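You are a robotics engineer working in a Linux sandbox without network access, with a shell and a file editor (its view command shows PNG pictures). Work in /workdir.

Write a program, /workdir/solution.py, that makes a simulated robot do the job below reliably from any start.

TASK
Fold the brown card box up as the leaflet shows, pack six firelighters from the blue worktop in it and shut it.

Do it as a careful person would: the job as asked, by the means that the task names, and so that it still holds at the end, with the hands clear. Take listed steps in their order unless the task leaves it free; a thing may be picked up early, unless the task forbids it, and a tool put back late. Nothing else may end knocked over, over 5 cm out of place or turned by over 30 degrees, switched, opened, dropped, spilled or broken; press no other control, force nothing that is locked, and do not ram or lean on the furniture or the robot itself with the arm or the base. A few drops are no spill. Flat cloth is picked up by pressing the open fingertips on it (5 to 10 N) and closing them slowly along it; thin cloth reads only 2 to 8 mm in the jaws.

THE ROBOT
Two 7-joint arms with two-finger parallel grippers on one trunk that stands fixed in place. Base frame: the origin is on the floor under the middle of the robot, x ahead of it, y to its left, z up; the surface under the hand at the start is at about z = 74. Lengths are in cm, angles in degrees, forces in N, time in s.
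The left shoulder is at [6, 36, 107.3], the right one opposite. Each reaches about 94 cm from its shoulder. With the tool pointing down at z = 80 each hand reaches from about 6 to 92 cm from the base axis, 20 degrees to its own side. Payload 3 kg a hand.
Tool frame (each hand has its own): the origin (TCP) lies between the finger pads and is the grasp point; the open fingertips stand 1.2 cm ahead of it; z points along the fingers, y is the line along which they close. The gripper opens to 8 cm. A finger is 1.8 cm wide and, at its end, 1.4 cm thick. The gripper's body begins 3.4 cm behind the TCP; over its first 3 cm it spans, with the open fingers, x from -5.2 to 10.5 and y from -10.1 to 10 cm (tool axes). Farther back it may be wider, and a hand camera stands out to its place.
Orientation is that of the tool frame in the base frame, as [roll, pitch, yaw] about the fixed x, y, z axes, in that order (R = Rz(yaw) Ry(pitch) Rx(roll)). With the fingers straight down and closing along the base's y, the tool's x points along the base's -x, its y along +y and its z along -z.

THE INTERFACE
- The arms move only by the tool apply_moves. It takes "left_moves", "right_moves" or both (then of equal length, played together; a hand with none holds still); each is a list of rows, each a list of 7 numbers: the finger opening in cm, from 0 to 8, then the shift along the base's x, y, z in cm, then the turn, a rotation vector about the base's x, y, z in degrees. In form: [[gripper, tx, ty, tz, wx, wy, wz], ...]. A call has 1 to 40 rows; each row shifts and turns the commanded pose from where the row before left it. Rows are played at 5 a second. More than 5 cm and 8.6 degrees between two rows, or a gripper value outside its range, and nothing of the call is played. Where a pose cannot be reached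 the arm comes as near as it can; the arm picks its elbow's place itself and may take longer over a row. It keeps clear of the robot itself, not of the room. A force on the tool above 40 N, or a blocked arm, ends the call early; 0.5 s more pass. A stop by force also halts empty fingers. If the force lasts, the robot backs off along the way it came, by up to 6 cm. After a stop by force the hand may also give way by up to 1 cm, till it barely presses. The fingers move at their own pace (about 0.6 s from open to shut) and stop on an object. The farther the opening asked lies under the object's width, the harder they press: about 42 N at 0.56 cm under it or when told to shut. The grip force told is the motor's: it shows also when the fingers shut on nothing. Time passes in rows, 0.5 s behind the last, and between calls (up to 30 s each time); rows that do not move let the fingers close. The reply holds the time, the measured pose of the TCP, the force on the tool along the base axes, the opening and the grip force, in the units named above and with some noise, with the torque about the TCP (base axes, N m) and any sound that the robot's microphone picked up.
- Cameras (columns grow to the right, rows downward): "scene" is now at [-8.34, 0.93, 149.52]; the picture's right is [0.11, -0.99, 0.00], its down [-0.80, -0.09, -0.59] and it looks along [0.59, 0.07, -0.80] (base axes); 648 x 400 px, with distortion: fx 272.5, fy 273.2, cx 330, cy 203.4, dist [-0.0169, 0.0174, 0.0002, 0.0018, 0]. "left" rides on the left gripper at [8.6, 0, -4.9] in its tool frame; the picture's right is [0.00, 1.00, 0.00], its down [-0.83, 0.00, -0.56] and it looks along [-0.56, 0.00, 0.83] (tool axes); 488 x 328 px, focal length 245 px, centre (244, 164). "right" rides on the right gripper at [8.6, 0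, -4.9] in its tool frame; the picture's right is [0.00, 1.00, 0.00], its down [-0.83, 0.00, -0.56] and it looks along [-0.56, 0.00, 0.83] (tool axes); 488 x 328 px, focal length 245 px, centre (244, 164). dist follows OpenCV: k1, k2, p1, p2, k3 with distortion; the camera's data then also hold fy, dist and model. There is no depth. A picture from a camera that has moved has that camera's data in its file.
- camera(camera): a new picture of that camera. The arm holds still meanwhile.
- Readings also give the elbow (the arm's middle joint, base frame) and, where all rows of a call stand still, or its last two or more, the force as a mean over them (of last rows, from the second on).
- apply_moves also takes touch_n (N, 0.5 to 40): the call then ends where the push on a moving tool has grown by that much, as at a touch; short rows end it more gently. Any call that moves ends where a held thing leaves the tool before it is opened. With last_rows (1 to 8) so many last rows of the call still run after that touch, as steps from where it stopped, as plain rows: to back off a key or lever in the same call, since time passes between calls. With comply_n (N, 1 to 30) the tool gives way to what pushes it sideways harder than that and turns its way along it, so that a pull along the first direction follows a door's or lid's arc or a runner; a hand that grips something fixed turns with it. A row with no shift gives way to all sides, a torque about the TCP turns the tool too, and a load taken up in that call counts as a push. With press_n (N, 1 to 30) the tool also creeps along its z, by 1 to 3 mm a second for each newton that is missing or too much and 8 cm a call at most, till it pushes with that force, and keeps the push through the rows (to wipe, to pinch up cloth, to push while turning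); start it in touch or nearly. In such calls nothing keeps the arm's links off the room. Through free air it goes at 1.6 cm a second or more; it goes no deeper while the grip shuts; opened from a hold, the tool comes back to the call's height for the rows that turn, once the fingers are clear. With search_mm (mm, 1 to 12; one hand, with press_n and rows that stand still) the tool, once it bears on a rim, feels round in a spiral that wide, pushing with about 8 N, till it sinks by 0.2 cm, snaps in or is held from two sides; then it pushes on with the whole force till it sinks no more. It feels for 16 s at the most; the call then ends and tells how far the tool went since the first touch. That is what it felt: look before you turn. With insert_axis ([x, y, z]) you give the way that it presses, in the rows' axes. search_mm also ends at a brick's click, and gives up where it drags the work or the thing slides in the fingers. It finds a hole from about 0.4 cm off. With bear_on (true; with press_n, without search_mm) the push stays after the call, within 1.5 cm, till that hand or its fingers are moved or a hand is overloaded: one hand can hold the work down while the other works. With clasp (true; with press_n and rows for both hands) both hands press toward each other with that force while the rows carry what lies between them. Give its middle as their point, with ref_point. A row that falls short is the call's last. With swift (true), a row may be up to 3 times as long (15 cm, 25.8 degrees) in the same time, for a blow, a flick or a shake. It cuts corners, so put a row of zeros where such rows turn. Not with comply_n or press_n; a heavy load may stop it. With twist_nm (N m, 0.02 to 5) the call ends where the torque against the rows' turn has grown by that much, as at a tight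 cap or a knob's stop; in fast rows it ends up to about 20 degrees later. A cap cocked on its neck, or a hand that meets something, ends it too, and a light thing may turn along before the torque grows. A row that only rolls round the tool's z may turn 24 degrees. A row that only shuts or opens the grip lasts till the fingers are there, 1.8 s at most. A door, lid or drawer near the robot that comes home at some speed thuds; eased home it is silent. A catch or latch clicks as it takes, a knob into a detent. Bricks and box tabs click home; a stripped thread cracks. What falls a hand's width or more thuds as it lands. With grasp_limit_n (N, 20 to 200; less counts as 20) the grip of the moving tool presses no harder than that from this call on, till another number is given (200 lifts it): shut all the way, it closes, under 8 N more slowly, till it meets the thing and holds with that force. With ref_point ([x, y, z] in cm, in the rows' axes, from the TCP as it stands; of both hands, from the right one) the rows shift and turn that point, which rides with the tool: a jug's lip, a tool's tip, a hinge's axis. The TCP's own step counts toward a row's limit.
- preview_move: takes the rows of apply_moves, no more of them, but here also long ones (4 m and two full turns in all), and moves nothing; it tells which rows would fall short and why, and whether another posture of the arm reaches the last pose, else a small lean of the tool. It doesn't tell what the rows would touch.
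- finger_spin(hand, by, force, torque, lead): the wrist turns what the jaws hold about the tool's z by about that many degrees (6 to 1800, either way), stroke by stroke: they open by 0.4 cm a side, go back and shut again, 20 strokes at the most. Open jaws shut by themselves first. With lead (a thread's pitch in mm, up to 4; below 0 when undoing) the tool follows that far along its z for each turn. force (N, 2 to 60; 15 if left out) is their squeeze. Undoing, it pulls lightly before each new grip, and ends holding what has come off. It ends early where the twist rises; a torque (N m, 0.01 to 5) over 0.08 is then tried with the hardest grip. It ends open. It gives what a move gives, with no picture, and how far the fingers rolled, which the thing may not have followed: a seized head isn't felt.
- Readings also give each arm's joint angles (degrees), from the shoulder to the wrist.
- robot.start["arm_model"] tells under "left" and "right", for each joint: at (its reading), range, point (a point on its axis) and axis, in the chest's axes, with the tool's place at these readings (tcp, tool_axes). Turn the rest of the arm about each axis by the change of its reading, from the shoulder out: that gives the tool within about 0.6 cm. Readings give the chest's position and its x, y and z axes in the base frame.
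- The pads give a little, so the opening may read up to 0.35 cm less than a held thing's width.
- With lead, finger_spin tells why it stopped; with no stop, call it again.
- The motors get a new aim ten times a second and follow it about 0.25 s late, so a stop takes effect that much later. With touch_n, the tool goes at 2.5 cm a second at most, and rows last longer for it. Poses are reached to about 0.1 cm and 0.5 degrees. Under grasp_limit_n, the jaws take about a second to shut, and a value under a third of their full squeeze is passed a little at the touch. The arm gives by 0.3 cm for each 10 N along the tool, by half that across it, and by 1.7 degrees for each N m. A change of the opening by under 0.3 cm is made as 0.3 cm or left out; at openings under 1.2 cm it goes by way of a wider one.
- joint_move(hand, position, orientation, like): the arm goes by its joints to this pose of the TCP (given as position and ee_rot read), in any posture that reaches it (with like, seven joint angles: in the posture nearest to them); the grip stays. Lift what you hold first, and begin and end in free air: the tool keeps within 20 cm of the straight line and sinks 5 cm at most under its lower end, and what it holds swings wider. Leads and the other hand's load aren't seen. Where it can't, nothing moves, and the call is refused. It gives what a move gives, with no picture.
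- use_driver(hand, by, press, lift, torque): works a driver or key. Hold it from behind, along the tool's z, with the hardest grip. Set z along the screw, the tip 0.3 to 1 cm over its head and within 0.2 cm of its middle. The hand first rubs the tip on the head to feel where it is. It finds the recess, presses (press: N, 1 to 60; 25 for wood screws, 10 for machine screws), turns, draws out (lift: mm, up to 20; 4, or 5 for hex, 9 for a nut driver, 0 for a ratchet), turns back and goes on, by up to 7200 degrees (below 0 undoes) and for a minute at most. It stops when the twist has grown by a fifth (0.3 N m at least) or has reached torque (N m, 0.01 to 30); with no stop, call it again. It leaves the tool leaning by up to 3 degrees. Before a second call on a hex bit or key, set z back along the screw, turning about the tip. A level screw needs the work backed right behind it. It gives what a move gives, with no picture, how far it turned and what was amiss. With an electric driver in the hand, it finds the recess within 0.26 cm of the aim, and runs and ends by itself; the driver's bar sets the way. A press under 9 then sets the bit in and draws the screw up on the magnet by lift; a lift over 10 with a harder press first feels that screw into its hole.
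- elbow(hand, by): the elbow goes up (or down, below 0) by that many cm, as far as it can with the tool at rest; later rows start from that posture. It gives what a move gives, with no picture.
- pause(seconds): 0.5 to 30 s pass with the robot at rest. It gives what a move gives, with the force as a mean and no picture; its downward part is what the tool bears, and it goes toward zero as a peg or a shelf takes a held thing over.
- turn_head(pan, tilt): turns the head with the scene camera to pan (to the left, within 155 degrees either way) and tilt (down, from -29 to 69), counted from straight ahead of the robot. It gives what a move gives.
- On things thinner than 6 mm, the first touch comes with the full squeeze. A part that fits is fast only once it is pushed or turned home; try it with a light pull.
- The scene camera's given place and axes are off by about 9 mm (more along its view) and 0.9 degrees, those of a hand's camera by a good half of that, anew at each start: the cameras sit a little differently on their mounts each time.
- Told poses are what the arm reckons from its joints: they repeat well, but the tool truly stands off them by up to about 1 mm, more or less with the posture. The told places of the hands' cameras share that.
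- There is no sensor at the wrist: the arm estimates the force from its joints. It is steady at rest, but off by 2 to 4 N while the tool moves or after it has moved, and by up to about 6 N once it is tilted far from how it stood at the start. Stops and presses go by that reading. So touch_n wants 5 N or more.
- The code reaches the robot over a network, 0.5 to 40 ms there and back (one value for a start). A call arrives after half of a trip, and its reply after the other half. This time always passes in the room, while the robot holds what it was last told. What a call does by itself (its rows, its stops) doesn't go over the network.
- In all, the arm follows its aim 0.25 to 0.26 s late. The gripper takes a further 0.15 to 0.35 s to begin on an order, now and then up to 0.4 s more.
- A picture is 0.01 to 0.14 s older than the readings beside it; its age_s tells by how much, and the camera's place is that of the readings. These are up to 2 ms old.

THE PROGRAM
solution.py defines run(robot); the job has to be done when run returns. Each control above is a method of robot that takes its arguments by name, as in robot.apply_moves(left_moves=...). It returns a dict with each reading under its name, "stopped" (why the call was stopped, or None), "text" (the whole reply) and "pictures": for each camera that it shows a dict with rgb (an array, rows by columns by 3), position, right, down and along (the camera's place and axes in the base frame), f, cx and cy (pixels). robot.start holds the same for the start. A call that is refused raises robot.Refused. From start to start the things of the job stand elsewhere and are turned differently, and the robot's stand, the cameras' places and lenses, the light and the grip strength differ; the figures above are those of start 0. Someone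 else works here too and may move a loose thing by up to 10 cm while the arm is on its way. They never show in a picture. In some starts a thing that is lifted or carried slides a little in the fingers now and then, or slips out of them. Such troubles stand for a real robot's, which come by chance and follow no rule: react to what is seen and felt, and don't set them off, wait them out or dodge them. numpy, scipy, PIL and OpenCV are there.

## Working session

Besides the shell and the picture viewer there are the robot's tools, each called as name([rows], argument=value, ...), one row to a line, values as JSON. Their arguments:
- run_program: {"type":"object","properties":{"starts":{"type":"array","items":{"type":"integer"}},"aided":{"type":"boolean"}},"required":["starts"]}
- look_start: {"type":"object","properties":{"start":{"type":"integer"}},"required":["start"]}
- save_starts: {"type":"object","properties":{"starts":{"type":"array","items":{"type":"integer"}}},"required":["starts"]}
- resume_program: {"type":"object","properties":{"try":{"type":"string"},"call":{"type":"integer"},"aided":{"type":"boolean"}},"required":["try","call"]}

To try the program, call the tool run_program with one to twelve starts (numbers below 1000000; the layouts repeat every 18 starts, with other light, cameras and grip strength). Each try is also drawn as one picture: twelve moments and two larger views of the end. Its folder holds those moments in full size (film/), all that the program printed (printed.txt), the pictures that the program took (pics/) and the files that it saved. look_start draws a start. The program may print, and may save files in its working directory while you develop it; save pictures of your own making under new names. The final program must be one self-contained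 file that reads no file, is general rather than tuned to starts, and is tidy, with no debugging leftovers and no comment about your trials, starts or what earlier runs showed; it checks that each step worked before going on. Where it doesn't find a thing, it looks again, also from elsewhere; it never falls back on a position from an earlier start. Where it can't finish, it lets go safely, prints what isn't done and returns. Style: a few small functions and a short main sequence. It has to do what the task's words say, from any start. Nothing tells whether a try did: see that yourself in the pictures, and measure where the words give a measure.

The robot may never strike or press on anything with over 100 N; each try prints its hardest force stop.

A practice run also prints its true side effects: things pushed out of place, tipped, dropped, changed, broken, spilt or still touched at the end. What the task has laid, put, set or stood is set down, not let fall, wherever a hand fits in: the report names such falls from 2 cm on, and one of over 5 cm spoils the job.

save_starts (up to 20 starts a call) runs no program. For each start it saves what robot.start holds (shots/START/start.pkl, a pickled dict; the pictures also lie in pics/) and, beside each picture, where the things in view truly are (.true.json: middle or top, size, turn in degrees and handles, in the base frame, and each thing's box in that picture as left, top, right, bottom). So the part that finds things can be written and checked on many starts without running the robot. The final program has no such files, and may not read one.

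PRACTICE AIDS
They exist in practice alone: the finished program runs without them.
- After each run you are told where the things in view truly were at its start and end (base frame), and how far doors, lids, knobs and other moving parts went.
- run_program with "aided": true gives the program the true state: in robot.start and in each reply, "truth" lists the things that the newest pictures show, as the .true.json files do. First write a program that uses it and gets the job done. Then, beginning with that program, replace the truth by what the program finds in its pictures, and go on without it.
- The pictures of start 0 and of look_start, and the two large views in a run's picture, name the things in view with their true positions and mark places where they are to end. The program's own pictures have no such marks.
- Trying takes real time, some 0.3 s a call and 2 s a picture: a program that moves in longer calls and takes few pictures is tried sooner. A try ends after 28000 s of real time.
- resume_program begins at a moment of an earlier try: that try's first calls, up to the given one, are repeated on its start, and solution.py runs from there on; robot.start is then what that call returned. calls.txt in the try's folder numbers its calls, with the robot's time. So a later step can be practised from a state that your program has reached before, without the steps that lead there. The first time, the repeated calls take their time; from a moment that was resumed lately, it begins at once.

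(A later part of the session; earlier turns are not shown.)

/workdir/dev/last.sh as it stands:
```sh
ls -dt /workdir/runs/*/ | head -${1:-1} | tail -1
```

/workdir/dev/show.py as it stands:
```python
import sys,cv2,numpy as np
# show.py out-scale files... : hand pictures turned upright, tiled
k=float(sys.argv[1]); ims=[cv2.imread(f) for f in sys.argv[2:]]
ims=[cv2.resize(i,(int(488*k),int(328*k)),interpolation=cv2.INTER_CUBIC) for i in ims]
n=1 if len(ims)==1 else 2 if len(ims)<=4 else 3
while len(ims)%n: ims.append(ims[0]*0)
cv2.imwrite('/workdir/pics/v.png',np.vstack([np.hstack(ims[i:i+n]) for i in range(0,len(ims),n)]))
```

resume_program(try="runs/046_start1", call=478, aided=true)

```text
start 1: the program ran to its end; ended at 1688 s after 97 calls; force stops 2, the hardest at 53 N; side effects: fl puck2 was dropped, not set down; picture: runs/049_start1/film.png
truly, at the start (base frame, cm): brown card box middle [46.3, -0.4, 74.1], turned -125.0 degrees; firelighter middle [37.2, 35.0, 75.3], turned -6.0 degrees; brown card box inside top [46.5, -0.5, 74.3], turned -125.0 degrees; firelighter middle [37.4, 24.2, 75.3], turned -78.0 degrees; firelighter middle [58.5, -30.3, 75.3], turned 84.0 degrees; firelighter middle [50.2, -28.5, 75.3], turned 168.0 degrees; firelighter middle [32.3, -26.0, 75.3], turned 84.0 degrees; firelighter middle [45.2, 28.1, 75.3], turned 3.0 degrees; brown card box right lid wing middle [55.3, -19.0, 74.1], turned to 0.0 degrees (shut 90.0, open 0.0); brown card box right back ear middle [47.4, -14.6, 74.1], turned to 0.0 degrees (shut 90.0, open 0.0); brown card box left front ear middle [45.0, 14.0, 74.1], turned to 0.0 degrees (shut 90.0, open 0.0); brown card box left side middle [52.7, 8.8, 74.1], turned to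 0.0 degrees (shut 90.0, open 0.0); brown card box lid middle [60.9, -10.5, 74.1], turned to 0.0 degrees (shut 90.0, open 0.0); brown card box lid flap middle [67.6, -15.1, 74.1], turned to 0.0 degrees (shut 90.0, open 0.0); brown card box left back ear middle [60.1, 3.6, 74.1], turned to 0.0 degrees (shut 90.0, open 0.0); brown card box back wall middle [53.8, -5.6, 74.1], turned to -0.0 degrees (shut 90.0, open 0.0)
truly, at the end (base frame, cm): brown card box middle [36.6, 21.8, 75.8], turned -156.0 degrees; firelighter middle [43.1, 37.9, 75.3], turned -45.0 degrees; brown card box inside top [36.7, 21.6, 75.9], turned -156.0 degrees; firelighter middle [44.5, 7.8, 78.2], turned 10.0 degrees; firelighter middle [44.8, 2.7, 79.4], turned -79.0 degrees; firelighter middle [49.7, 2.8, 75.3], turned 86.0 degrees; firelighter middle [39.8, 2.8, 75.3], turned 171.0 degrees; firelighter middle [49.8, 7.8, 75.3], turned 83.0 degrees; brown card box left side middle [45.1, 25.1, 77.8], turned to 89.0 degrees (shut 90.0, open 0.0); brown card box wall top middle [34.2, 27.1, 81.1], turned to 89.1 degrees (shut 90.0, open 0.0); brown card box left back ear middle [46.0, 17.9, 76.2], turned to 82.1 degrees (shut 90.0, open 0.0); brown card box inner wall middle [34.2, 27.1, 79.2], turned to 89.9 degrees (shut 90.0, open 0.0); brown card box front wall middle [33.9, 27.7, 79.3], turned to 89.2 degrees (shut 90.0, open 0.0); brown card box left lid wing middle [51.7, 9.9, 78.6], turned to 80.5 degrees (shut 90.0, open 0.0); brown card box back wall middle [40.2, 13.7, 74.8], turned to 30.0 degrees (shut 90.0, open 0.0); brown card box lid middle [43.6, 6.1, 77.0], turned to -3.0 degrees (shut 90.0, open 0.0)
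truly, parts that move: brown card box right lid wing turns from 90 (shut) to 0 (open) degrees: 0 at the start, 0 to 84.9 on the way, 67.3 at the end; brown card box right back ear turns from 90 (shut) to 0 (open) degrees: 0 at the start, 0 to 84.3 on the way, 81.7 at the end; brown card box left front ear turns from 90 (shut) to 0 (open) degrees: 0 at the start, 0 to 0 on the way, 0 at the end; brown card box left side turns from 90 (shut) to 0 (open) degrees: 0 at the start, 0 to 89.5 on the way, 89 at the end; brown card box lid turns from 90 (shut) to 0 (open) degrees: 0 at the start, -3.6 to 10.9 on the way, -3 at the end; brown card box lid flap turns from 90 (shut) to 0 (open) degrees: 0 at the start, 0 to 94.8 on the way, 81.6 at the end; brown card box left back ear turns from 90 (shut) to 0 (open) degrees: 0 at the start, 0 to 84.5 on the way, 82.1 at the end; brown card box back wall turns from 90 (shut) to 0 (open) degrees: -0 at the start, -0 to 42.4 on the way, 30 at the end
```

```bash
cd /workdir; cat $(dev/last.sh)/log.txt; python3 dev/show.py 1.5 $(dev/last.sh)/pics/*right.png $(ls $(dev/last.sh)/pics/*scene.png | tail -1);  grep camera $(dev/last.sh)/calls.txt | tail -5
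```

```text
 steer left 90 11
  held #4 g0.27 f38 F[-0.  0. -0.] [31.6, 20.0, 74.2, 270.0] Lbe:82 Lw:81 Rbe:81
  moved #5 g0.27 f38 F[ 0. -1.  2.] [44.5, 6.0, 74.2, 270.0] Lbe:82 Lw:81 Rbe:81
 want [44.6  0. ] 270 got [44.47  0.  ] 269.7
 hold #13 g0.00 f27 F[-2. -2. 15.] [44.6, 6.0, 74.1, 270.0] Lbe:82 Rbe:81
 clamp #16 g0.29 f20 F[1. 0. 4.] [44.6, 6.0, 74.1, 270.0] Lw:90 lid flap:94
 lifted #17 g0.29 f19 F[ 4.  2. -2.] [44.6, 6.0, 74.2, 269.0] Lw:90 lid:7 lid flap:94
 back #18 g0.29 f20 F[-1.  0.  3.] [44.6, 5.9, 74.1, 269.0] Lw:90 lid:7 lid flap:94
 off #20 g2.99 f0 F[ 1.  1. -0.] [44.6, 5.9, 74.1, 269.0] Lw:81 lid flap:94 Rbe:81
  push 42 #23 g0.00 f0 F[ 1. -2. -0.] [44.6, 5.9, 74.1, 269.0] lid:10 lid flap:94 Rw:85
  push 68 #24 g0.00 f0 F[ 1. -1.  1.] [44.6, 5.9, 74.1, 269.0] lid:11 lid flap:94 Rw:85
  push 92 #25 g0.00 f0 F[ 0. -2.  1.] [44.6, 5.9, 74.1, 269.0] lid:11 lid flap:94 Rw:85
 off #26 g0.00 f0 F[-1. -3.  2.] [44.6, 5.9, 74.1, 269.0] lid flap:94 Rw:85
 weight [-0.73, -0.15, 1.09]
 set #35 g4.49 f18 F[-0. -1.  2.] [38.5, 26.5, 77.0, -61.0] back:37 Lbe:84 Lw:81 lid flap:95 Rbe:83 Rw:85
 jump [27.5, -6.0, -20.2, 136.4, -2.6, 49.4, -80.8] [9.0, -5.7, -2.0, 136.4, -0.3, 49.4, -82.7]
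 weight [-0.01, 0.12, 0.37]
 set #45 g4.51 f18 F[ 0. -1.  2.] [38.4, 27.3, 76.7, -61.0] back:37 Lw:81 lid flap:94 Rbe:83 Rw:85
 weight [-0.82, 0.35, -0.19]
 set #54 g4.51 f18 F[ 0. -1.  2.] [35.7, 31.9, 77.9, -52.0] back:36 Lbe:84 Lw:81 lid flap:92 Rbe:83 Rw:85
 weight [-0.32, 0.63, -0.7]
 set #63 g4.49 f18 F[2. 1. 3.] [34.4, 28.8, 81.7, -55.0] back:35 Lbe:83 Lw:80 lid flap:92 Rbe:83 Rw:42
  TEXT 67 heard: thud
 weight [0.71, 0.47, -1.72]
  TEXT 72 stopped in row 10 (left hand): the force on the tool passed its limit at 53 N (the readings are from after the stop); the commanded pose is now the measured one
 set #72 g4.66 f17 F[1. 1. 1.] [38.9, 22.7, 78.2, -72.0] back:32 Lbe:83 Lw:80 lid:-2 lid flap:90 Rbe:82 Rw:67
 weight [0.68, -0.01, -1.14]
  TEXT 81 stopped in row 10 (left hand): the force on the tool passed its limit at 42 N (the readings are from after the stop); the commanded pose is now the measured one
 set #81 g4.49 f18 F[-0.  1.  5.] [36.7, 21.8, 79.7, -66.0] back:30 Lbe:82 Lw:80 lid:-4 lid flap:82 Rbe:82 Rw:67
  TEXT 86 right hand out of reach, approached as far as the arm can: row 13 (row 13: the arm would meet the other arm; short by 1.9 cm and 4.0 degrees)
OFF 86 right [ 3.52 -9.29  0.66] 19.3
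{'left side': 89, 'wall top': 89, 'left back ear': 82, 'inner wall': 90, 'front wall': 89, 'left lid wing': 80, 'back wall': 30, 'right front ear': 90, 'lid': -3, 'right side': 89, 'right back ear': 82}
487 1506.0 s camera
509 1562.5 s camera
571 1680.4 s camera
573 1684.3 s camera
575 1688.0 s camera
```

View /workdir/pics/v.png

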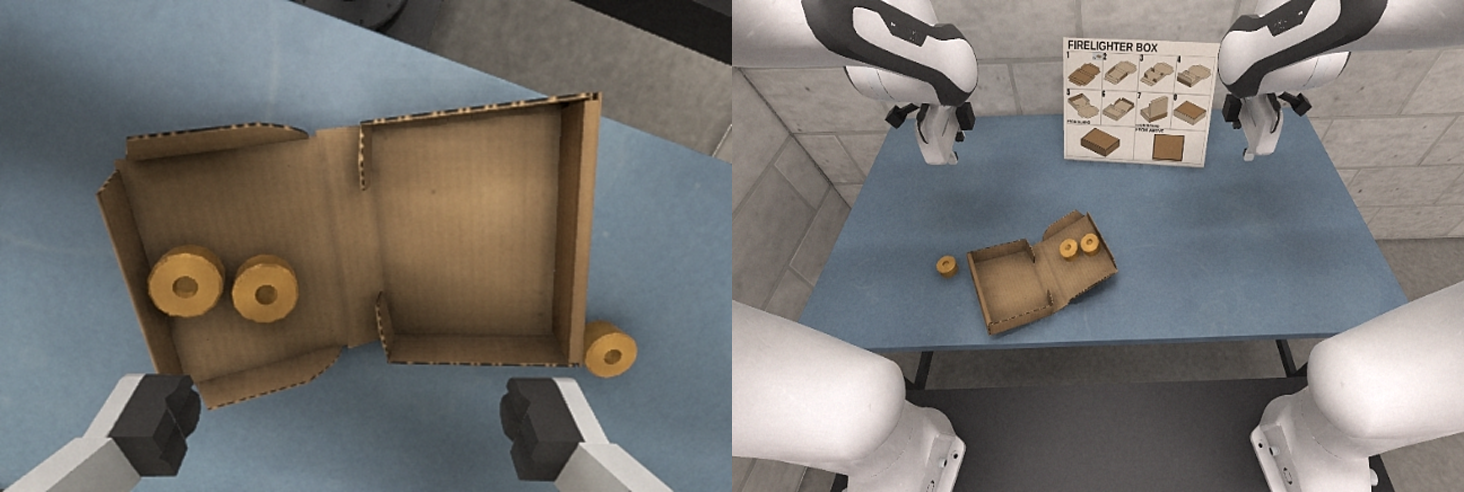

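```bash
cd /workdir; cat dev/a_base.py; cat dev/b_truth.py
```

```text
import numpy as np, cv2
from scipy.spatial.transform import Rotation as Rot
np.set_printoptions(precision=2,suppress=True,linewidth=200)
LOG=open('log.txt','w')
def log(*a): print(*a,file=LOG,flush=True)
def rx(a): return Rot.from_euler('x',a,degrees=True)
def ry(a): return Rot.from_euler('y',a,degrees=True)
def rz(a): return Rot.from_euler('z',a,degrees=True)
def sin(a): return np.sin(np.radians(a))
def cos(a): return np.cos(np.radians(a))
def wrap(a,n=360): return (a+n/2)%n-n/2
DOWN=ry(180)
HANDS=('left','right'); SIGN={'left':1,'right':-1}; OTHER={'left':'right','right':'left'}
TIP=1.22; FINGER=1.4; CARD=0.3; TABLE=74.0
class Bot:
    def __init__(s,robot):
        s.robot=robot; s.g={}; s.cmd={}; s.n=0; s.A={}; s.mute=[]; s.take(robot.start)
        for h in HANDS:
            s.cmd[h]=s.pose(h); s.g[h]=float(np.clip(round(s.r[h+'_grip_width'],1),0,8))
    def take(s,r):
        extra=[l for l in r.get('text','').split('\n') if l and not l.startswith(('time_s','left_','right_','chest','head pan','left joints allow','right joints allow','stops so far'))]
        if extra and s.n and extra!=['taken']: log('  TEXT',s.n+1,' | '.join(extra)[:330])
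        s.r=r; s.truth=r.get('truth',[]); s.A.update({t['name'][15:]:t['now'] for t in s.truth if 'now' in t})
        s.live={t['name'][15:]:t['now'] for t in s.truth if 'now' in t}
    def pose(s,h):
        return np.array(s.r[h+'_position'],float), Rot.from_euler('xyz',s.r[h+'_ee_rot'],degrees=True)
    def force(s,h): return np.array(s.r[h+'_wrist_force'])
    def width(s,h): return s.r[h+'_grip_width']
    def squeeze(s,h): return s.r[h+'_finger_force']
    def rows(s,h,way,step,turn):
        p,R=s.cmd[h]; g=s.g[h]; out=[]
        for q,Q,*gg in way:
            q=np.array(q,float); d=q-p; w=(Q*R.inv()).as_rotvec(degrees=True)
            n=int(max(np.linalg.norm(d)/step,np.linalg.norm(w)/turn)-1e-6)+1
            g=gg[0] if gg else g
            out+=[[g,*(d/n),*(w/n)]]*n
            p,R=q,Q
        return out,(p,R),g
    def move(s,step=4.5,turn=8,opt={},**ways):
        rows={}
        for h,w in ways.items(): rows[h],s.cmd[h],s.g[h]=s.rows(h,w,step,turn)
        n=max(map(len,rows.values()))
        for h in rows: rows[h]+=[[s.g[h],0,0,0,0,0,0]]*(n-len(rows[h]))
        for i in range(0,n,40):
            s.take(s.robot.apply_moves(**{h+'_moves':[[float(x) for x in r] for r in rows[h][i:i+40]] for h in rows},**opt)); s.n+=1
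            if s.r['stopped']:
                for h in rows: s.cmd[h]=s.pose(h)
                pass
                return s.r['stopped']
        for h in rows:
            e=s.pose(h)[0]-s.cmd[h][0]; a=(s.pose(h)[1]*s.cmd[h][1].inv()).magnitude()*57.3
            if np.linalg.norm(e)>1.6 or a>3: log('OFF',s.n,h,e,round(a,1))
    def go(s,step=4.5,turn=8,opt={},**ways):
        for h in ways: s.cmd[h]=s.pose(h)
        return s.move(step=step,turn=turn,opt=opt,**ways)
    def grip(s,h,g,n=2,**opt):
        return s.move(opt=opt,**{h:[(*s.cmd[h],float(np.clip(g,0,8)))]*n})
    def shift(s,h,d,step=1,**opt):
        return s.move(step=step,opt=opt,**{h:[(s.cmd[h][0]+d,s.cmd[h][1])]})
    def jump(s,h,p,R,like):
        s.take(s.robot.joint_move(hand=h,position=[float(x) for x in p],orientation=R.as_euler('xyz',degrees=True).tolist(),like=like)); s.n+=1
        s.cmd[h]=s.pose(h)
    def cam(s,c):
        r=s.robot.camera(camera=c); s.n+=1; s.take({**s.r,**r}); return r['pictures'][c]
class Frame:
    def __init__(s,o,R): s.o=np.array(o,float); s.R=R
    def __call__(s,*p): return s.o+s.R.apply(p)
    def sub(s,p,R=Rot.identity()): return Frame(s(*p),s.R*R)
    def local(s,p): return s.R.inv().apply(np.array(p)-s.o)
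def put(point,R,off=(0,0,0),g=None):
    p=np.array(point,float)-R.apply(off)
    return (p,R) if g is None else (p,R,float(np.clip(g,0,8)))
def box(b):
    t=[t for t in b.truth if t['name']=='brown card box'][0]
    c=np.array([*t['centre'][:2],TABLE]); a=t['yaw']+90
    REF={'left side':(0,9.15),'right side':(0,-9.15),'front wall':(-7.16,0),'back wall':(7.17,0),'lid':(11.05,0)}
    d=[wrap(np.degrees(np.arctan2(*(np.array(t['pivot'])-c)[1::-1])-np.arctan2(*REF[t['name'][15:]][::-1]))-a) for t in b.truth if t['name'][15:] in REF]
    a+=float(np.clip(np.mean(d),-.5,.5)) if d else 0
    F=Frame(c,rz(a)); F.yaw=a; return F
def lighters(b): return [np.array(t['centre']) for t in b.truth if t['name']=='firelighter']
def st(b,h,k=None):
    F=b.force(h) if k is None else k.R.inv().apply(b.force(h))
    t=[t for t in b.truth if t['name']=='brown card box']
    return '#%d g%.2f f%.0f F%s %s %s'%(b.n,b.width(h),b.squeeze(h),F.round(0),[*t[0]['centre'],t[0]['yaw']+90] if t else '',' '.join('%s:%d'%(k.replace('left ','L').replace('right ','R').replace('front ear','fe').replace('back ear','be').replace('lid wing','w').replace(' wall',''),round(v)) for k,v in sorted(b.live.items()) if abs(v)>1.5 and not any(q in k for q in b.mute)))
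def table_edge(b):
    P=b.robot.start['pictures'].get('scene') or b.cam('scene')
    im=P['rgb'].astype('f4'); xs=np.arange(19,60,0.1); out=[]; ys=np.arange(-24,25,4)
    for y in ys:
        pts=np.c_[xs,np.full_like(xs,y),np.full_like(xs,74)]-P['position']
        R=np.array([P['right'],P['down'],P['along']])
        uv=cv2.projectPoints(pts@R.T,np.zeros(3),np.zeros(3),np.array([[P['f'],0,P['cx']],[0,P['fy'],P['cy']],[0,0,1]]),np.array(P['dist'],float))[0][:,0].astype('f4')
        c=cv2.remap(im,uv[:,:1],uv[:,1:],1)[:,0]
        blue=(c[:,2]-c[:,0])/(c.sum(1)+30)
        out.append(xs[np.argmax((blue>0.8*np.percentile(blue,97))&(c.sum(1)>200))])
    log('edge',np.array(out)); return float(np.median(out))
```

```bash
cd /workdir; cat dev/c_ops.py
```

```text
CREASE={'left side':((0,9.15),90,3.92),'right side':((0,-9.15),-90,3.92),'left lid wing':((20,8.7),90,2.9),'right lid wing':((20,-8.7),-90,2.9),
        'lid flap':((24.39,0),0,3.0),'inner wall':((-11.71,0),180,3.6)}
MID=6
def hand(d): return rz(d-180)*DOWN
def home(h): return hand(90*SIGN[h])
def rest(b,*hs):
    b.go(**{h:[(np.r_[b.pose(h)[0][:2],max(88,b.pose(h)[0][2])],b.pose(h)[1]),([54,30*SIGN[h],100],home(h))] for h in hs})
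    for h in hs:
        q=b.r[h+'_joint angles']
        if abs(q[0]-q[2])>25: b.jump(h,[54,30*SIGN[h],100],home(h),[5,0,5,130,0,50,-80]); log(' jump',q,b.r[h+'_joint angles'])
def carry(b,h,src,dst,R,R2,z2=0):
    b.go(**{h:[([*src,83],R,7.5)]}); b.go(step=2,**{h:[([*src,75.6],R,7.5)]})
    b.grip(h,0,grasp_limit_n=20)
    b.go(**{h:[([*src,79+z2*5],R),([*dst,79+z2*5],R2)]}); b.go(step=1,**{h:[([*dst,75.65+z2],R2)]})
    b.grip(h,5.3); b.go(**{h:[([*dst,84],R2)]})
def park(b):
    fl=[f[:2] for f in lighters(b)]
    for h in HANDS:
        sg=SIGN[h]
        for i,f in enumerate(sorted([f for f in fl if f[1]*sg>0],key=lambda f:-abs(f[1]))):
            carry(b,h,f,[b.edge+14+9*i,sg*44],DOWN,DOWN)
        rest(b,h)
def stroke(b,B,way,press=0.4):
    c,a=B(MID,0,0)[:2],B.yaw
    path=[(c,a)]
    for c1,a1 in way:
        a1=a+wrap(a1-a); n=int(abs(a1-a)/8)+1
        path+=[(c+(c1-c)*t,a+(a1-a)*t) for t in np.arange(1,n+1)/n]; c,a=np.array(c1),a1
    lid='left' if sin((B.yaw+a)/2)>0 else 'right'
    def W(c,a,z,h):
        u=19 if h==lid else -2
        return (np.r_[c,TABLE+CARD+TIP+z]+rz(a).apply([u-MID,0,0]),hand(a if h==lid else a+180),0)
    b.go(**{h:[W(*path[0],9,h)] for h in HANDS})
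    b.go(step=3,**{h:[W(*path[0],1,h)] for h in HANDS})
    b.go(step=0.35,**{h:[W(*path[0],-press,h)] for h in HANDS}); log(' drag',b.force('left'),b.force('right'))
    for i in range(1,len(path)):
        n=int(np.linalg.norm(path[i][0]-path[i-1][0])/1.0+abs(path[i][1]-path[i-1][1])/4)+1
        seg=[(path[i-1][0]+(path[i][0]-path[i-1][0])*t,path[i-1][1]+(path[i][1]-path[i-1][1])*t) for t in np.arange(1,n+1)/n]
        pts=seg if i==1 else pts+seg
    b.move(**{h:[W(c,a,-press,h) for c,a in pts] for h in HANDS}); log(' drag',b.force('left'),b.force('right'))
    b.move(step=1.5,**{h:[W(c,a,0.6,h),W(c,a,9,h)] for h in HANDS})
    rest(b,*HANDS); b.cam('scene'); B=box(b); log(' want',c,round(a),'got',B(MID,0,0)[:2],round(B.yaw,1))
def twist(h,p,az):
    "camera azimuth seen from the shoulder, mirrored; good from -5 to 280"
    return (SIGN[h]*(az-np.degrees(np.arctan2(p[1]-36*SIGN[h],p[0]-6)))+42)%360-42
def hover(b,**goals):
    "goals: hand -> (p,R,g); up, round by way of the home azimuth, over"
    ways={}
    for h,(p,R,g) in goals.items():
        q,Q=b.pose(h); az=lambda p,R:twist(h,p,np.degrees(np.arctan2(*R.apply([1,0,0])[1::-1])))
        top=np.r_[q[:2],max(q[2],min(p[2],86))]; ways[h]=[(top,Q)]
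        if abs(az(p,R)-az(q,Q))>120:
            m=(top+p)/2; ways[h].append((m,hand(SIGN[h]*(az(p,R)+az(q,Q))/2+np.degrees(np.arctan2(m[1]-36*SIGN[h],m[0]-6))),g))
        ways[h].append((p,R,g))
    b.go(**ways)
def steer(b,B,way,handle):
    (u,v),across=handle
    c,a=B(MID,0,0)[:2],B.yaw; path=[(c,a)]
    for c1,a1 in way:
        n=int(abs(a1-a)/8)+1
        path+=[(c+(c1-c)*t,a+(a1-a)*t) for t in np.arange(1,n+1)/n]; c,a=np.array(c1),a1
    at=lambda c,a,z:np.r_[c,TABLE+z]+rz(a).apply([u-MID,v,0])
    def cost(h,f):
        m=np.array([twist(h,at(c,a,0),a+across+f) for c,a in path])
        return np.abs(m-125).max()+1e3*(np.abs(np.diff(m)).max()>90)
    h,f=min([(h,f) for h in HANDS for f in (90,-90)],key=lambda k:cost(*k)); log(' steer',h,f,round(cost(h,f)))
    W=lambda c,a,z,g:(at(c,a,z),hand(a+across+f),g)
    hover(b,**{h:W(*path[0],10,5)}); b.go(step=2,**{h:[W(*path[0],3,5)]})
    b.grip(h,0,grasp_limit_n=30); log('  held',st(b,h))
    b.move(step=2.5,turn=6,**{h:[W(c,a,3.15,0) for c,a in path]+[W(c,a,3,0)]}); log('  moved',st(b,h))
    b.grip(h,5); b.go(**{h:[W(c,a,10,5)]})
    rest(b,h); b.cam('scene'); B=box(b); log(' want',c,round(a),'got',B(MID,0,0)[:2],round(B.yaw,1))
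def place(b,c,yaw):
    hub=np.array([b.edge+24,0])
    for i in range(4):
        B=box(b); da=wrap(yaw-B.yaw); c0=B(MID,0,0)[:2]
        if abs(da)<3 and abs(c0[0]-c[0])<0.5 and abs(c0[1]-c[1])<3: return
        if abs(da)>120: way=[(hub,B.yaw),(hub,B.yaw+(wrap(-B.yaw) if abs(yaw)>45 and abs(wrap(B.yaw))<120 else da/2))]
        elif abs(da)>15: way=[(hub,B.yaw),(hub,B.yaw+da),(c,B.yaw+da)]
        else: way=[(c,B.yaw+da)]
        if b.handle: steer(b,B,way,b.handle)
        else: stroke(b,B,way)
def hold(b,h,B,u,v,az,press=0.5):
    H=lambda z:put(B(u,v,CARD+z),hand(az),[0,0,TIP],0)
    hover(b,**{h:H(9)}); b.go(**{h:[H(1)]}); b.go(step=.3,**{h:[H(-press)]})
def ear(b,h,B,end,side,th0,th1,lean=2,r=3.3):
    up=np.array([0,side*sin(lean),cos(lean)]); inward=np.array([0,-side*cos(lean),sin(lean)])
    def P(th,g,s=3.0):
        d=np.array([end*cos(th),0,0])+sin(th)*inward
        return B(*(np.array([end*6.83,side*9.15,0.15])+r*d+s*up)),B.R*Rot.from_matrix(np.c_[d,np.cross(-up,d),-up]),g
    hover(b,**{h:P(th0,4,10)}); b.go(step=2,**{h:[P(th0,4)]})
    b.grip(h,0,grasp_limit_n=25); log('  grip',st(b,h,B))
    b.move(turn=6,**{h:[P(t,0) for t in np.linspace(th0,th1,12)]}); log('  ear',st(b,h,B))
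    b.take(b.robot.pause(seconds=6))
    b.move(turn=6,**{h:[P(t,0) for t in np.linspace(th1,th1*0.6,6)]}); b.grip(h,2.5); b.go(**{h:[P(th1*0.6,2.5,10)]}); log('  off',st(b,h,B))
def crease_over(b,h,k,th0,th1,r,touch=None):
    P=lambda th,dy=0,dz=0:k.pose(r*cos(th)+0.15*sin(th)+dy,0.15+r*sin(th)-0.15*cos(th)+dz,0,[0,-1.4,TIP],0)
    z0=min(r,k.L*sin(th0)-0.6)
    S=lambda dz:k.pose(k.L*cos(th0)+1.2,z0+dz,0,[0,-1.4,TIP],0)
    hover(b,**{h:S(7)}); b.go(step=2,**{h:[S(0)]})
    b.move(step=0.5,**{h:[P(t) for t in np.linspace(max(th0,75),th1-20*bool(touch),8)]}); log('  push',st(b,h,k))
    if touch:
        for t in np.arange(th1-10,th1+20,4):
            b.move(**{h:[P(t)]}); F=np.linalg.norm(b.force(h)); log('   ',t,st(b,h,k),b.force(OTHER[h]))
            if F>touch: break
    b.take(b.robot.pause(seconds=7)); log('  held',st(b,h,k))
    b.move(step=0.7,**{h:[P(t) for t in np.linspace(th1-25,0.6*th1-10,6)]+[P(0.6*th1-10,0.5,6)]}); log('  off',st(b,h,k))
def sides_over(b):
    place(b,np.array([b.edge+22,6]),90); B=box(b)
    hold(b,'left',B,18,0,90,0.6)
    for name in ('left side','right side'):
        k=Crease(box(b),name,'right'); k.o=k.o+B.R.apply([2,0,0])
        crease_over(b,'right',k,66,160,3.2,touch=17)
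    rest(b,*HANDS); b.cam('scene')
def ears(b):
    for end,h in ((-1,'right'),(1,'left')):
        for side in (1,-1):
            B=box(b); o=OTHER[h]
            if end>0 or side>0: hold(b,o,B,20 if end<0 else -14,-5*side*(end>0),90*SIGN[o])
            ear(b,h,B,end,side,0,142)
        rest(b,*HANDS); b.cam('scene'); log(st(b,h))
def present(b,name,over):
    (u,v),out,L=CREASE[name]; yaw=wrap(180-out)
    place(b,np.array([b.edge-over+L,0])-rz(yaw).apply([u-MID,v,0])[:2],yaw)
class Crease(Frame):
    "y outward, z up, origin on the table under the hinge"
    def __init__(s,B,name,h):
        (u,v),out,s.L=CREASE[name]
        Frame.__init__(s,B(u,v,0),B.R*rz(out-90))
        s.flip=rz(180) if (s.R*DOWN).apply([1,0,0])@[-0.3,SIGN[h],0]<0 else rz(0)
    def pose(s,y,z,phi,off,g):
        p,R,g=put(s(0,y,z),s.R*rx(phi)*DOWN,off,g)
        return p,R*s.flip,g
    def grasp(s,th,r,g,dz=0): return s.pose(r*cos(th),0.15+dz+r*sin(th),th-90,[0,0,0],g)
def scoop(b,h,k,lean=19,lap=1.5):
    L=k.L; w=lap/np.tan(np.radians(lean)); D=w/cos(lean)-L; w+=1.0
    P=lambda z:k.pose(-D-0.5+(z-0.2)*np.tan(np.radians(lean)),z,-lean,[0,-w/2,TIP],w)
    hover(b,**{h:k.pose(1,10,-lean,[0,-w/2,TIP],w)}); b.go(step=2,**{h:[P(5),P(2.5)]}); b.go(step=0.5,**{h:[P(0.2)]}); log(' down',st(b,h,k))
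    b.grip(h,0,6,grasp_limit_n=20); log(' shut',st(b,h,k))
    s=L-lap+TIP
    p0=b.cmd[h][0]; p1,R,g=k.grasp(90-lean,s,0,0.4); q=p1.copy(); p1[:2]=p0[:2]
    b.move(step=0.15,**{h:[(p1,R,0)]}); log('  rise',st(b,h,k))
    k.o=k.o+p1-q
    b.grip(h,0,3,grasp_limit_n=200); log(' clamp',st(b,h,k))
    return s
def curl(b,h,k,th1):
    s=scoop(b,h,k)
    b.move(turn=3,**{h:[k.grasp(t,s,0,0.4) for t in np.linspace(71,th1,8)[1:]]}); log('  ',th1,st(b,h,k))
    b.take(b.robot.pause(seconds=6))
    b.move(turn=4,**{h:[k.grasp(t,s,0,dz) for t,dz in zip(np.linspace(th1,76,4)[1:],(.3,.2,.1))]})
    b.grip(h,3); b.go(**{h:[k.grasp(76,10,3)]}); log(' done',st(b,h,k))
def front_up(b,h='right'):
    present(b,'inner wall',2.8); B=box(b); o=OTHER[h]; sg=SIGN[o]
    k=Crease(B,'inner wall',h); k.o=k.o+B.R.apply([0,-7.4*sg,0])
    s=scoop(b,h,k)
    lean=1; R=B.R*rx(-lean*sg)*hand(0)
    S=lambda r,g:(B(2.5,sg*(9.15+r*sin(lean)),0.15+r*cos(lean)),R,g)
    hover(b,**{o:S(10,4.5)}); b.go(step=2,**{o:[S(3,4.5)]}); b.grip(o,0,grasp_limit_n=200); b.shift(o,[0,0,-0.2]); log(' side',st(b,o,B))
    def G(a,th,s,g):
        p,R,g=k.grasp(th,s,g,0.4*(1-a/180)); return p+k.R.apply([0,-4.5*(1-cos(a)),4.5*sin(a)]),R,g
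    for a in (21.5,43,55):
        b.move(step=0.4,turn=3,**{h:[G(t,71+t*49/86,s,0) for t in np.linspace(a-21.5,a,4)[1:]]}); log('  ',a,st(b,h,B),b.force(o))
    b.take(b.robot.pause(seconds=6))
    b.move(step=0.5,turn=3,**{h:[G(t,71+t*49/86,s,0) for t in (45,38,32)]})
    b.grip(h,3); b.go(**{h:[G(32,88,9,3)]}); b.grip(o,4.5); b.go(**{o:[S(10,4.5)]}); log(' done',st(b,h,B))
    rest(b,*HANDS); b.cam('scene')
def raise_flap(b,name,goal,h='right'):
    log(name); present(b,name,2.8)
    k=Crease(box(b),name,h); b.go(**{h:[k.pose(0,14,0,[0,0,0],5)]}); b.cam(h)
    curl(b,h,Crease(box(b),name,h),goal)
    rest(b,h); b.cam('scene')

def chain(a,b_,c,r):
    "point r along the inner wall, on its outer face, in (u,z)"
    d=lambda t:np.array([-cos(t),sin(t)])
    return np.array([-7.16,0.15])+3.9*d(a)+0.65*d(a+b_)+r*d(a+b_+c)+0.15*d(a+b_+c-90)
def roll(b,h='right'):
    B=box(b); o=OTHER[h]; a0=np.array([b.A[n] for n in ('front wall','wall top','inner wall')]); log('roll from',a0)
    hold(b,o,B,20,0,B.yaw+90*SIGN[o],0.6)
    R=hand(B.yaw+90*SIGN[h]); w=2.8; r=3.1
    P=lambda u,z,g=w:(B(u,0,z+TIP),R,g)
    lead=lambda q:P(q[0]-FINGER-w/2,q[1])
    trail=lambda q:P(q[0]-w/2,q[1])
    q=chain(*a0,r)-[1.5,0]
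    hover(b,**{h:lead(q+[0,7])}); b.go(step=2,**{h:[lead(q)]})
    b.move(step=0.5,**{h:[lead(chain(*s,r)) for s in np.linspace(a0,[89,12,35],6)]}); log('  up',st(b,h,B))
    for s in ([91,25,40],[91,35,45],[91,42,48]):
        b.move(step=0.5,**{h:[lead(chain(*s,r))]}); log('  ',s,st(b,h,B))
    for s in ([91,50,58],[91,55,68],[90,60,78],[90,62,88]):
        b.move(step=0.3,**{h:[trail(chain(*s,r-FINGER+0.1))]}); log('  ',s,st(b,h,B))
    b.go(**{o:[(b.pose(o)[0]+[0,0,8],b.pose(o)[1])]}); log('  free',st(b,h,B))
    b.grip(h,0,3,grasp_limit_n=20); log('  shut',st(b,h,B))
    b.grip(h,0,3,grasp_limit_n=200); log('  hard',st(b,h,B))
    b.grip(h,2); log('  open',st(b,h,B)); b.shift(h,[0,0,8],step=3); log('  up',st(b,h,B))
def peek(b,h='right',u=-4):
    B=box(b); hover(b,**{h:(B(u,0,22)+[-2,0,0],ry(25)*DOWN,8)}); b.cam(h); rest(b,h); log({k:round(v) for k,v in b.live.items()})
def until(b,n=6,**kw):
    for i in range(n):
        if not b.move(**kw): return
def bear(b,h,N,n=5):
    b.move(opt=dict(press_n=6),**{h:[(*b.cmd[h],b.g[h])]*6}); b.cmd[h]=b.pose(h)
    for i in range(3):
        if not b.move(opt=dict(press_n=N,bear_on=True),**{h:[(*b.cmd[h],b.g[h])]*n}): return
def joints(a,b_,c):
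    d=lambda t:np.array([-cos(t),sin(t)])
    pb=np.array([-7.16,0.15])+3.9*d(a); return pb,pb+0.65*d(a+b_),d(a+b_+c)

def lidpt(w,l,s,d=0):
    "point s along the lid and d toward its inner side, in (u,z)"
    e=lambda t:np.array([cos(t),sin(t)])
    return np.array([7.17,0.15])+3.88*e(w)+s*e(w+l)+d*e(w+l+90)
def pusher(B,w,l,s,lean,off=0,az=180):
    R=B.R*ry(lean)*hand(az); q=lidpt(w,l,s,-0.15-off); up=0.88 if az==180 else -0.88
    if w+l<90-lean: q=lidpt(w,l,13.34,-0.15-off); return put(B(q[0],0,q[1]),R,[up,0,TIP-13.34+s],0)
    return put(B(q[0],0,q[1]),R,[up if w+l<180-lean else -up,0,TIP],0)
def back_up(b,h='right'):
    B=box(b); o=OTHER[h]; v=8.7*SIGN[o]
    H=lambda z:put(B(-4.6,0,CARD+z),hand(B.yaw+180),[0,0,TIP],0)
    hover(b,**{o:H(9)}); b.go(step=3,**{o:[H(0.4)]}); bear(b,o,15,5); log(' hold',st(b,o,B))
    def G(w,d,g):
        q=lidpt(w,0,10,d); return B(q[0],v,q[1]),B.R*ry(-w*0.55)*hand(0),g
    hover(b,**{h:G(0,9,4)}); b.go(step=2,**{h:[G(0,2.2,4)]}); b.grip(h,0,grasp_limit_n=20); log(' clamp',st(b,h,B))
    b.move(step=1,turn=4,**{h:[G(w,2.2,0) for w in range(5,41,5)]}); log(' lifted',st(b,h,B))
    b.take(b.robot.pause(seconds=4))
    b.move(step=1,turn=4,**{h:[G(w,2.2,0) for w in (35,30,25,22)]}); log(' back',st(b,h,B)); b.grip(h,3); b.go(**{h:[G(22,8,3)]}); log(' off',st(b,h,B))
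    p,R,g=pusher(B,12,0,11.8,50)
    hover(b,**{h:(p+B.R.apply([6,0,10]),R,0)}); b.go(step=2,**{h:[(p+B.R.apply([4,0,0]),R,0),(p,R,0)]})
    for ws in ((18,24,30,36,42),(50,56,62,68),(74,80,86,92)):
        b.move(step=1,**{h:[pusher(B,w,0,11.8,50) for w in ws]}); log('  push',ws[-1],st(b,h,B))
    b.take(b.robot.pause(seconds=7))
    b.move(step=1.5,**{h:[pusher(B,w,0,11.8,50) for w in (80,70,60,50,42)]}); log(' off',st(b,h,B))
    b.shift(h,B.R.apply([6,0,3]),step=3)
    rest(b,*HANDS); b.cam('scene')
SPOTS=[(2.9,5,130),(2.9,-5,50),(-2.0,5,50),(-2.0,-5,130),(-2.0,0,45),(2.9,0,45)]
def pack(b):
    B=box(b)
    for (u,v,d),f in zip(SPOTS,sorted(lighters(b),key=lambda f:f[1])):
        h='left' if f[1]>0 else 'right'
        az=min((B.yaw+d+90+k for k in (0,180)),key=lambda a:abs(twist(h,B(u,v,0),a)-130))
        R=hand(az); hover(b,**{h:(np.r_[f[:2],84],R,7.5)}); b.go(step=2,**{h:[([*f[:2],76.3],R,7.5)]})
        b.grip(h,0,grasp_limit_n=20)
        b.go(**{h:[([*f[:2],86],R)]}); b.take(b.robot.pause(seconds=1)); log(' weight',b.r[h+'_mean force'])
        b.go(**{h:[(B(u,v,12),R)]}); b.go(step=1,**{h:[(B(u,v,2.65),R)]}); log(' set',st(b,h,B))
        b.grip(h,5.1); b.go(step=2,**{h:[(B(u,v,12),R)]}); rest(b,h)
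    b.cam('scene')
def shut(b,h='right',s=12):
    B=box(b); o=OTHER[h]
    H=lambda z,du=0:put(B(-7.4+du,0,2.5+z),B.R*ry(-45)*hand(0),[0.88,0,TIP],0)
    hover(b,**{o:H(8,-2)}); b.go(step=3,**{o:[H(0,-2),H(0)]})
    P=lambda w,l,off=0:pusher(B,w,l,s,min(35,max(90-l,0)),off,az=0)
    p,R,g=P(45,0); hover(b,**{h:(p+B.R.apply([4,0,6]),R,0)}); b.go(step=2,**{h:[P(45,0)]})
    b.move(step=1,**{h:[P(w,0) for w in (50,60,70,80,91)]}); log('  push',st(b,h,B))
    for l in (20,40,50):
        b.move(step=0.7,turn=4,**{h:[P(91,t) for t in (l-10,l-5,l)]}); log('  lid',l,st(b,h,B))
    b.move(**{o:[H(0,-8)]})
    for l in (60,66,72,76,80,84,88,90):
        b.move(step=0.3,turn=4,**{h:[P(90,l)]}); log('  lid',l,st(b,h,B))
    b.take(b.robot.pause(seconds=8))
    b.shift(h,[0,0,1],step=0.3); log('  off',st(b,h,B)); b.shift(h,[0,0,12],step=2); log('  off',st(b,h,B))
```

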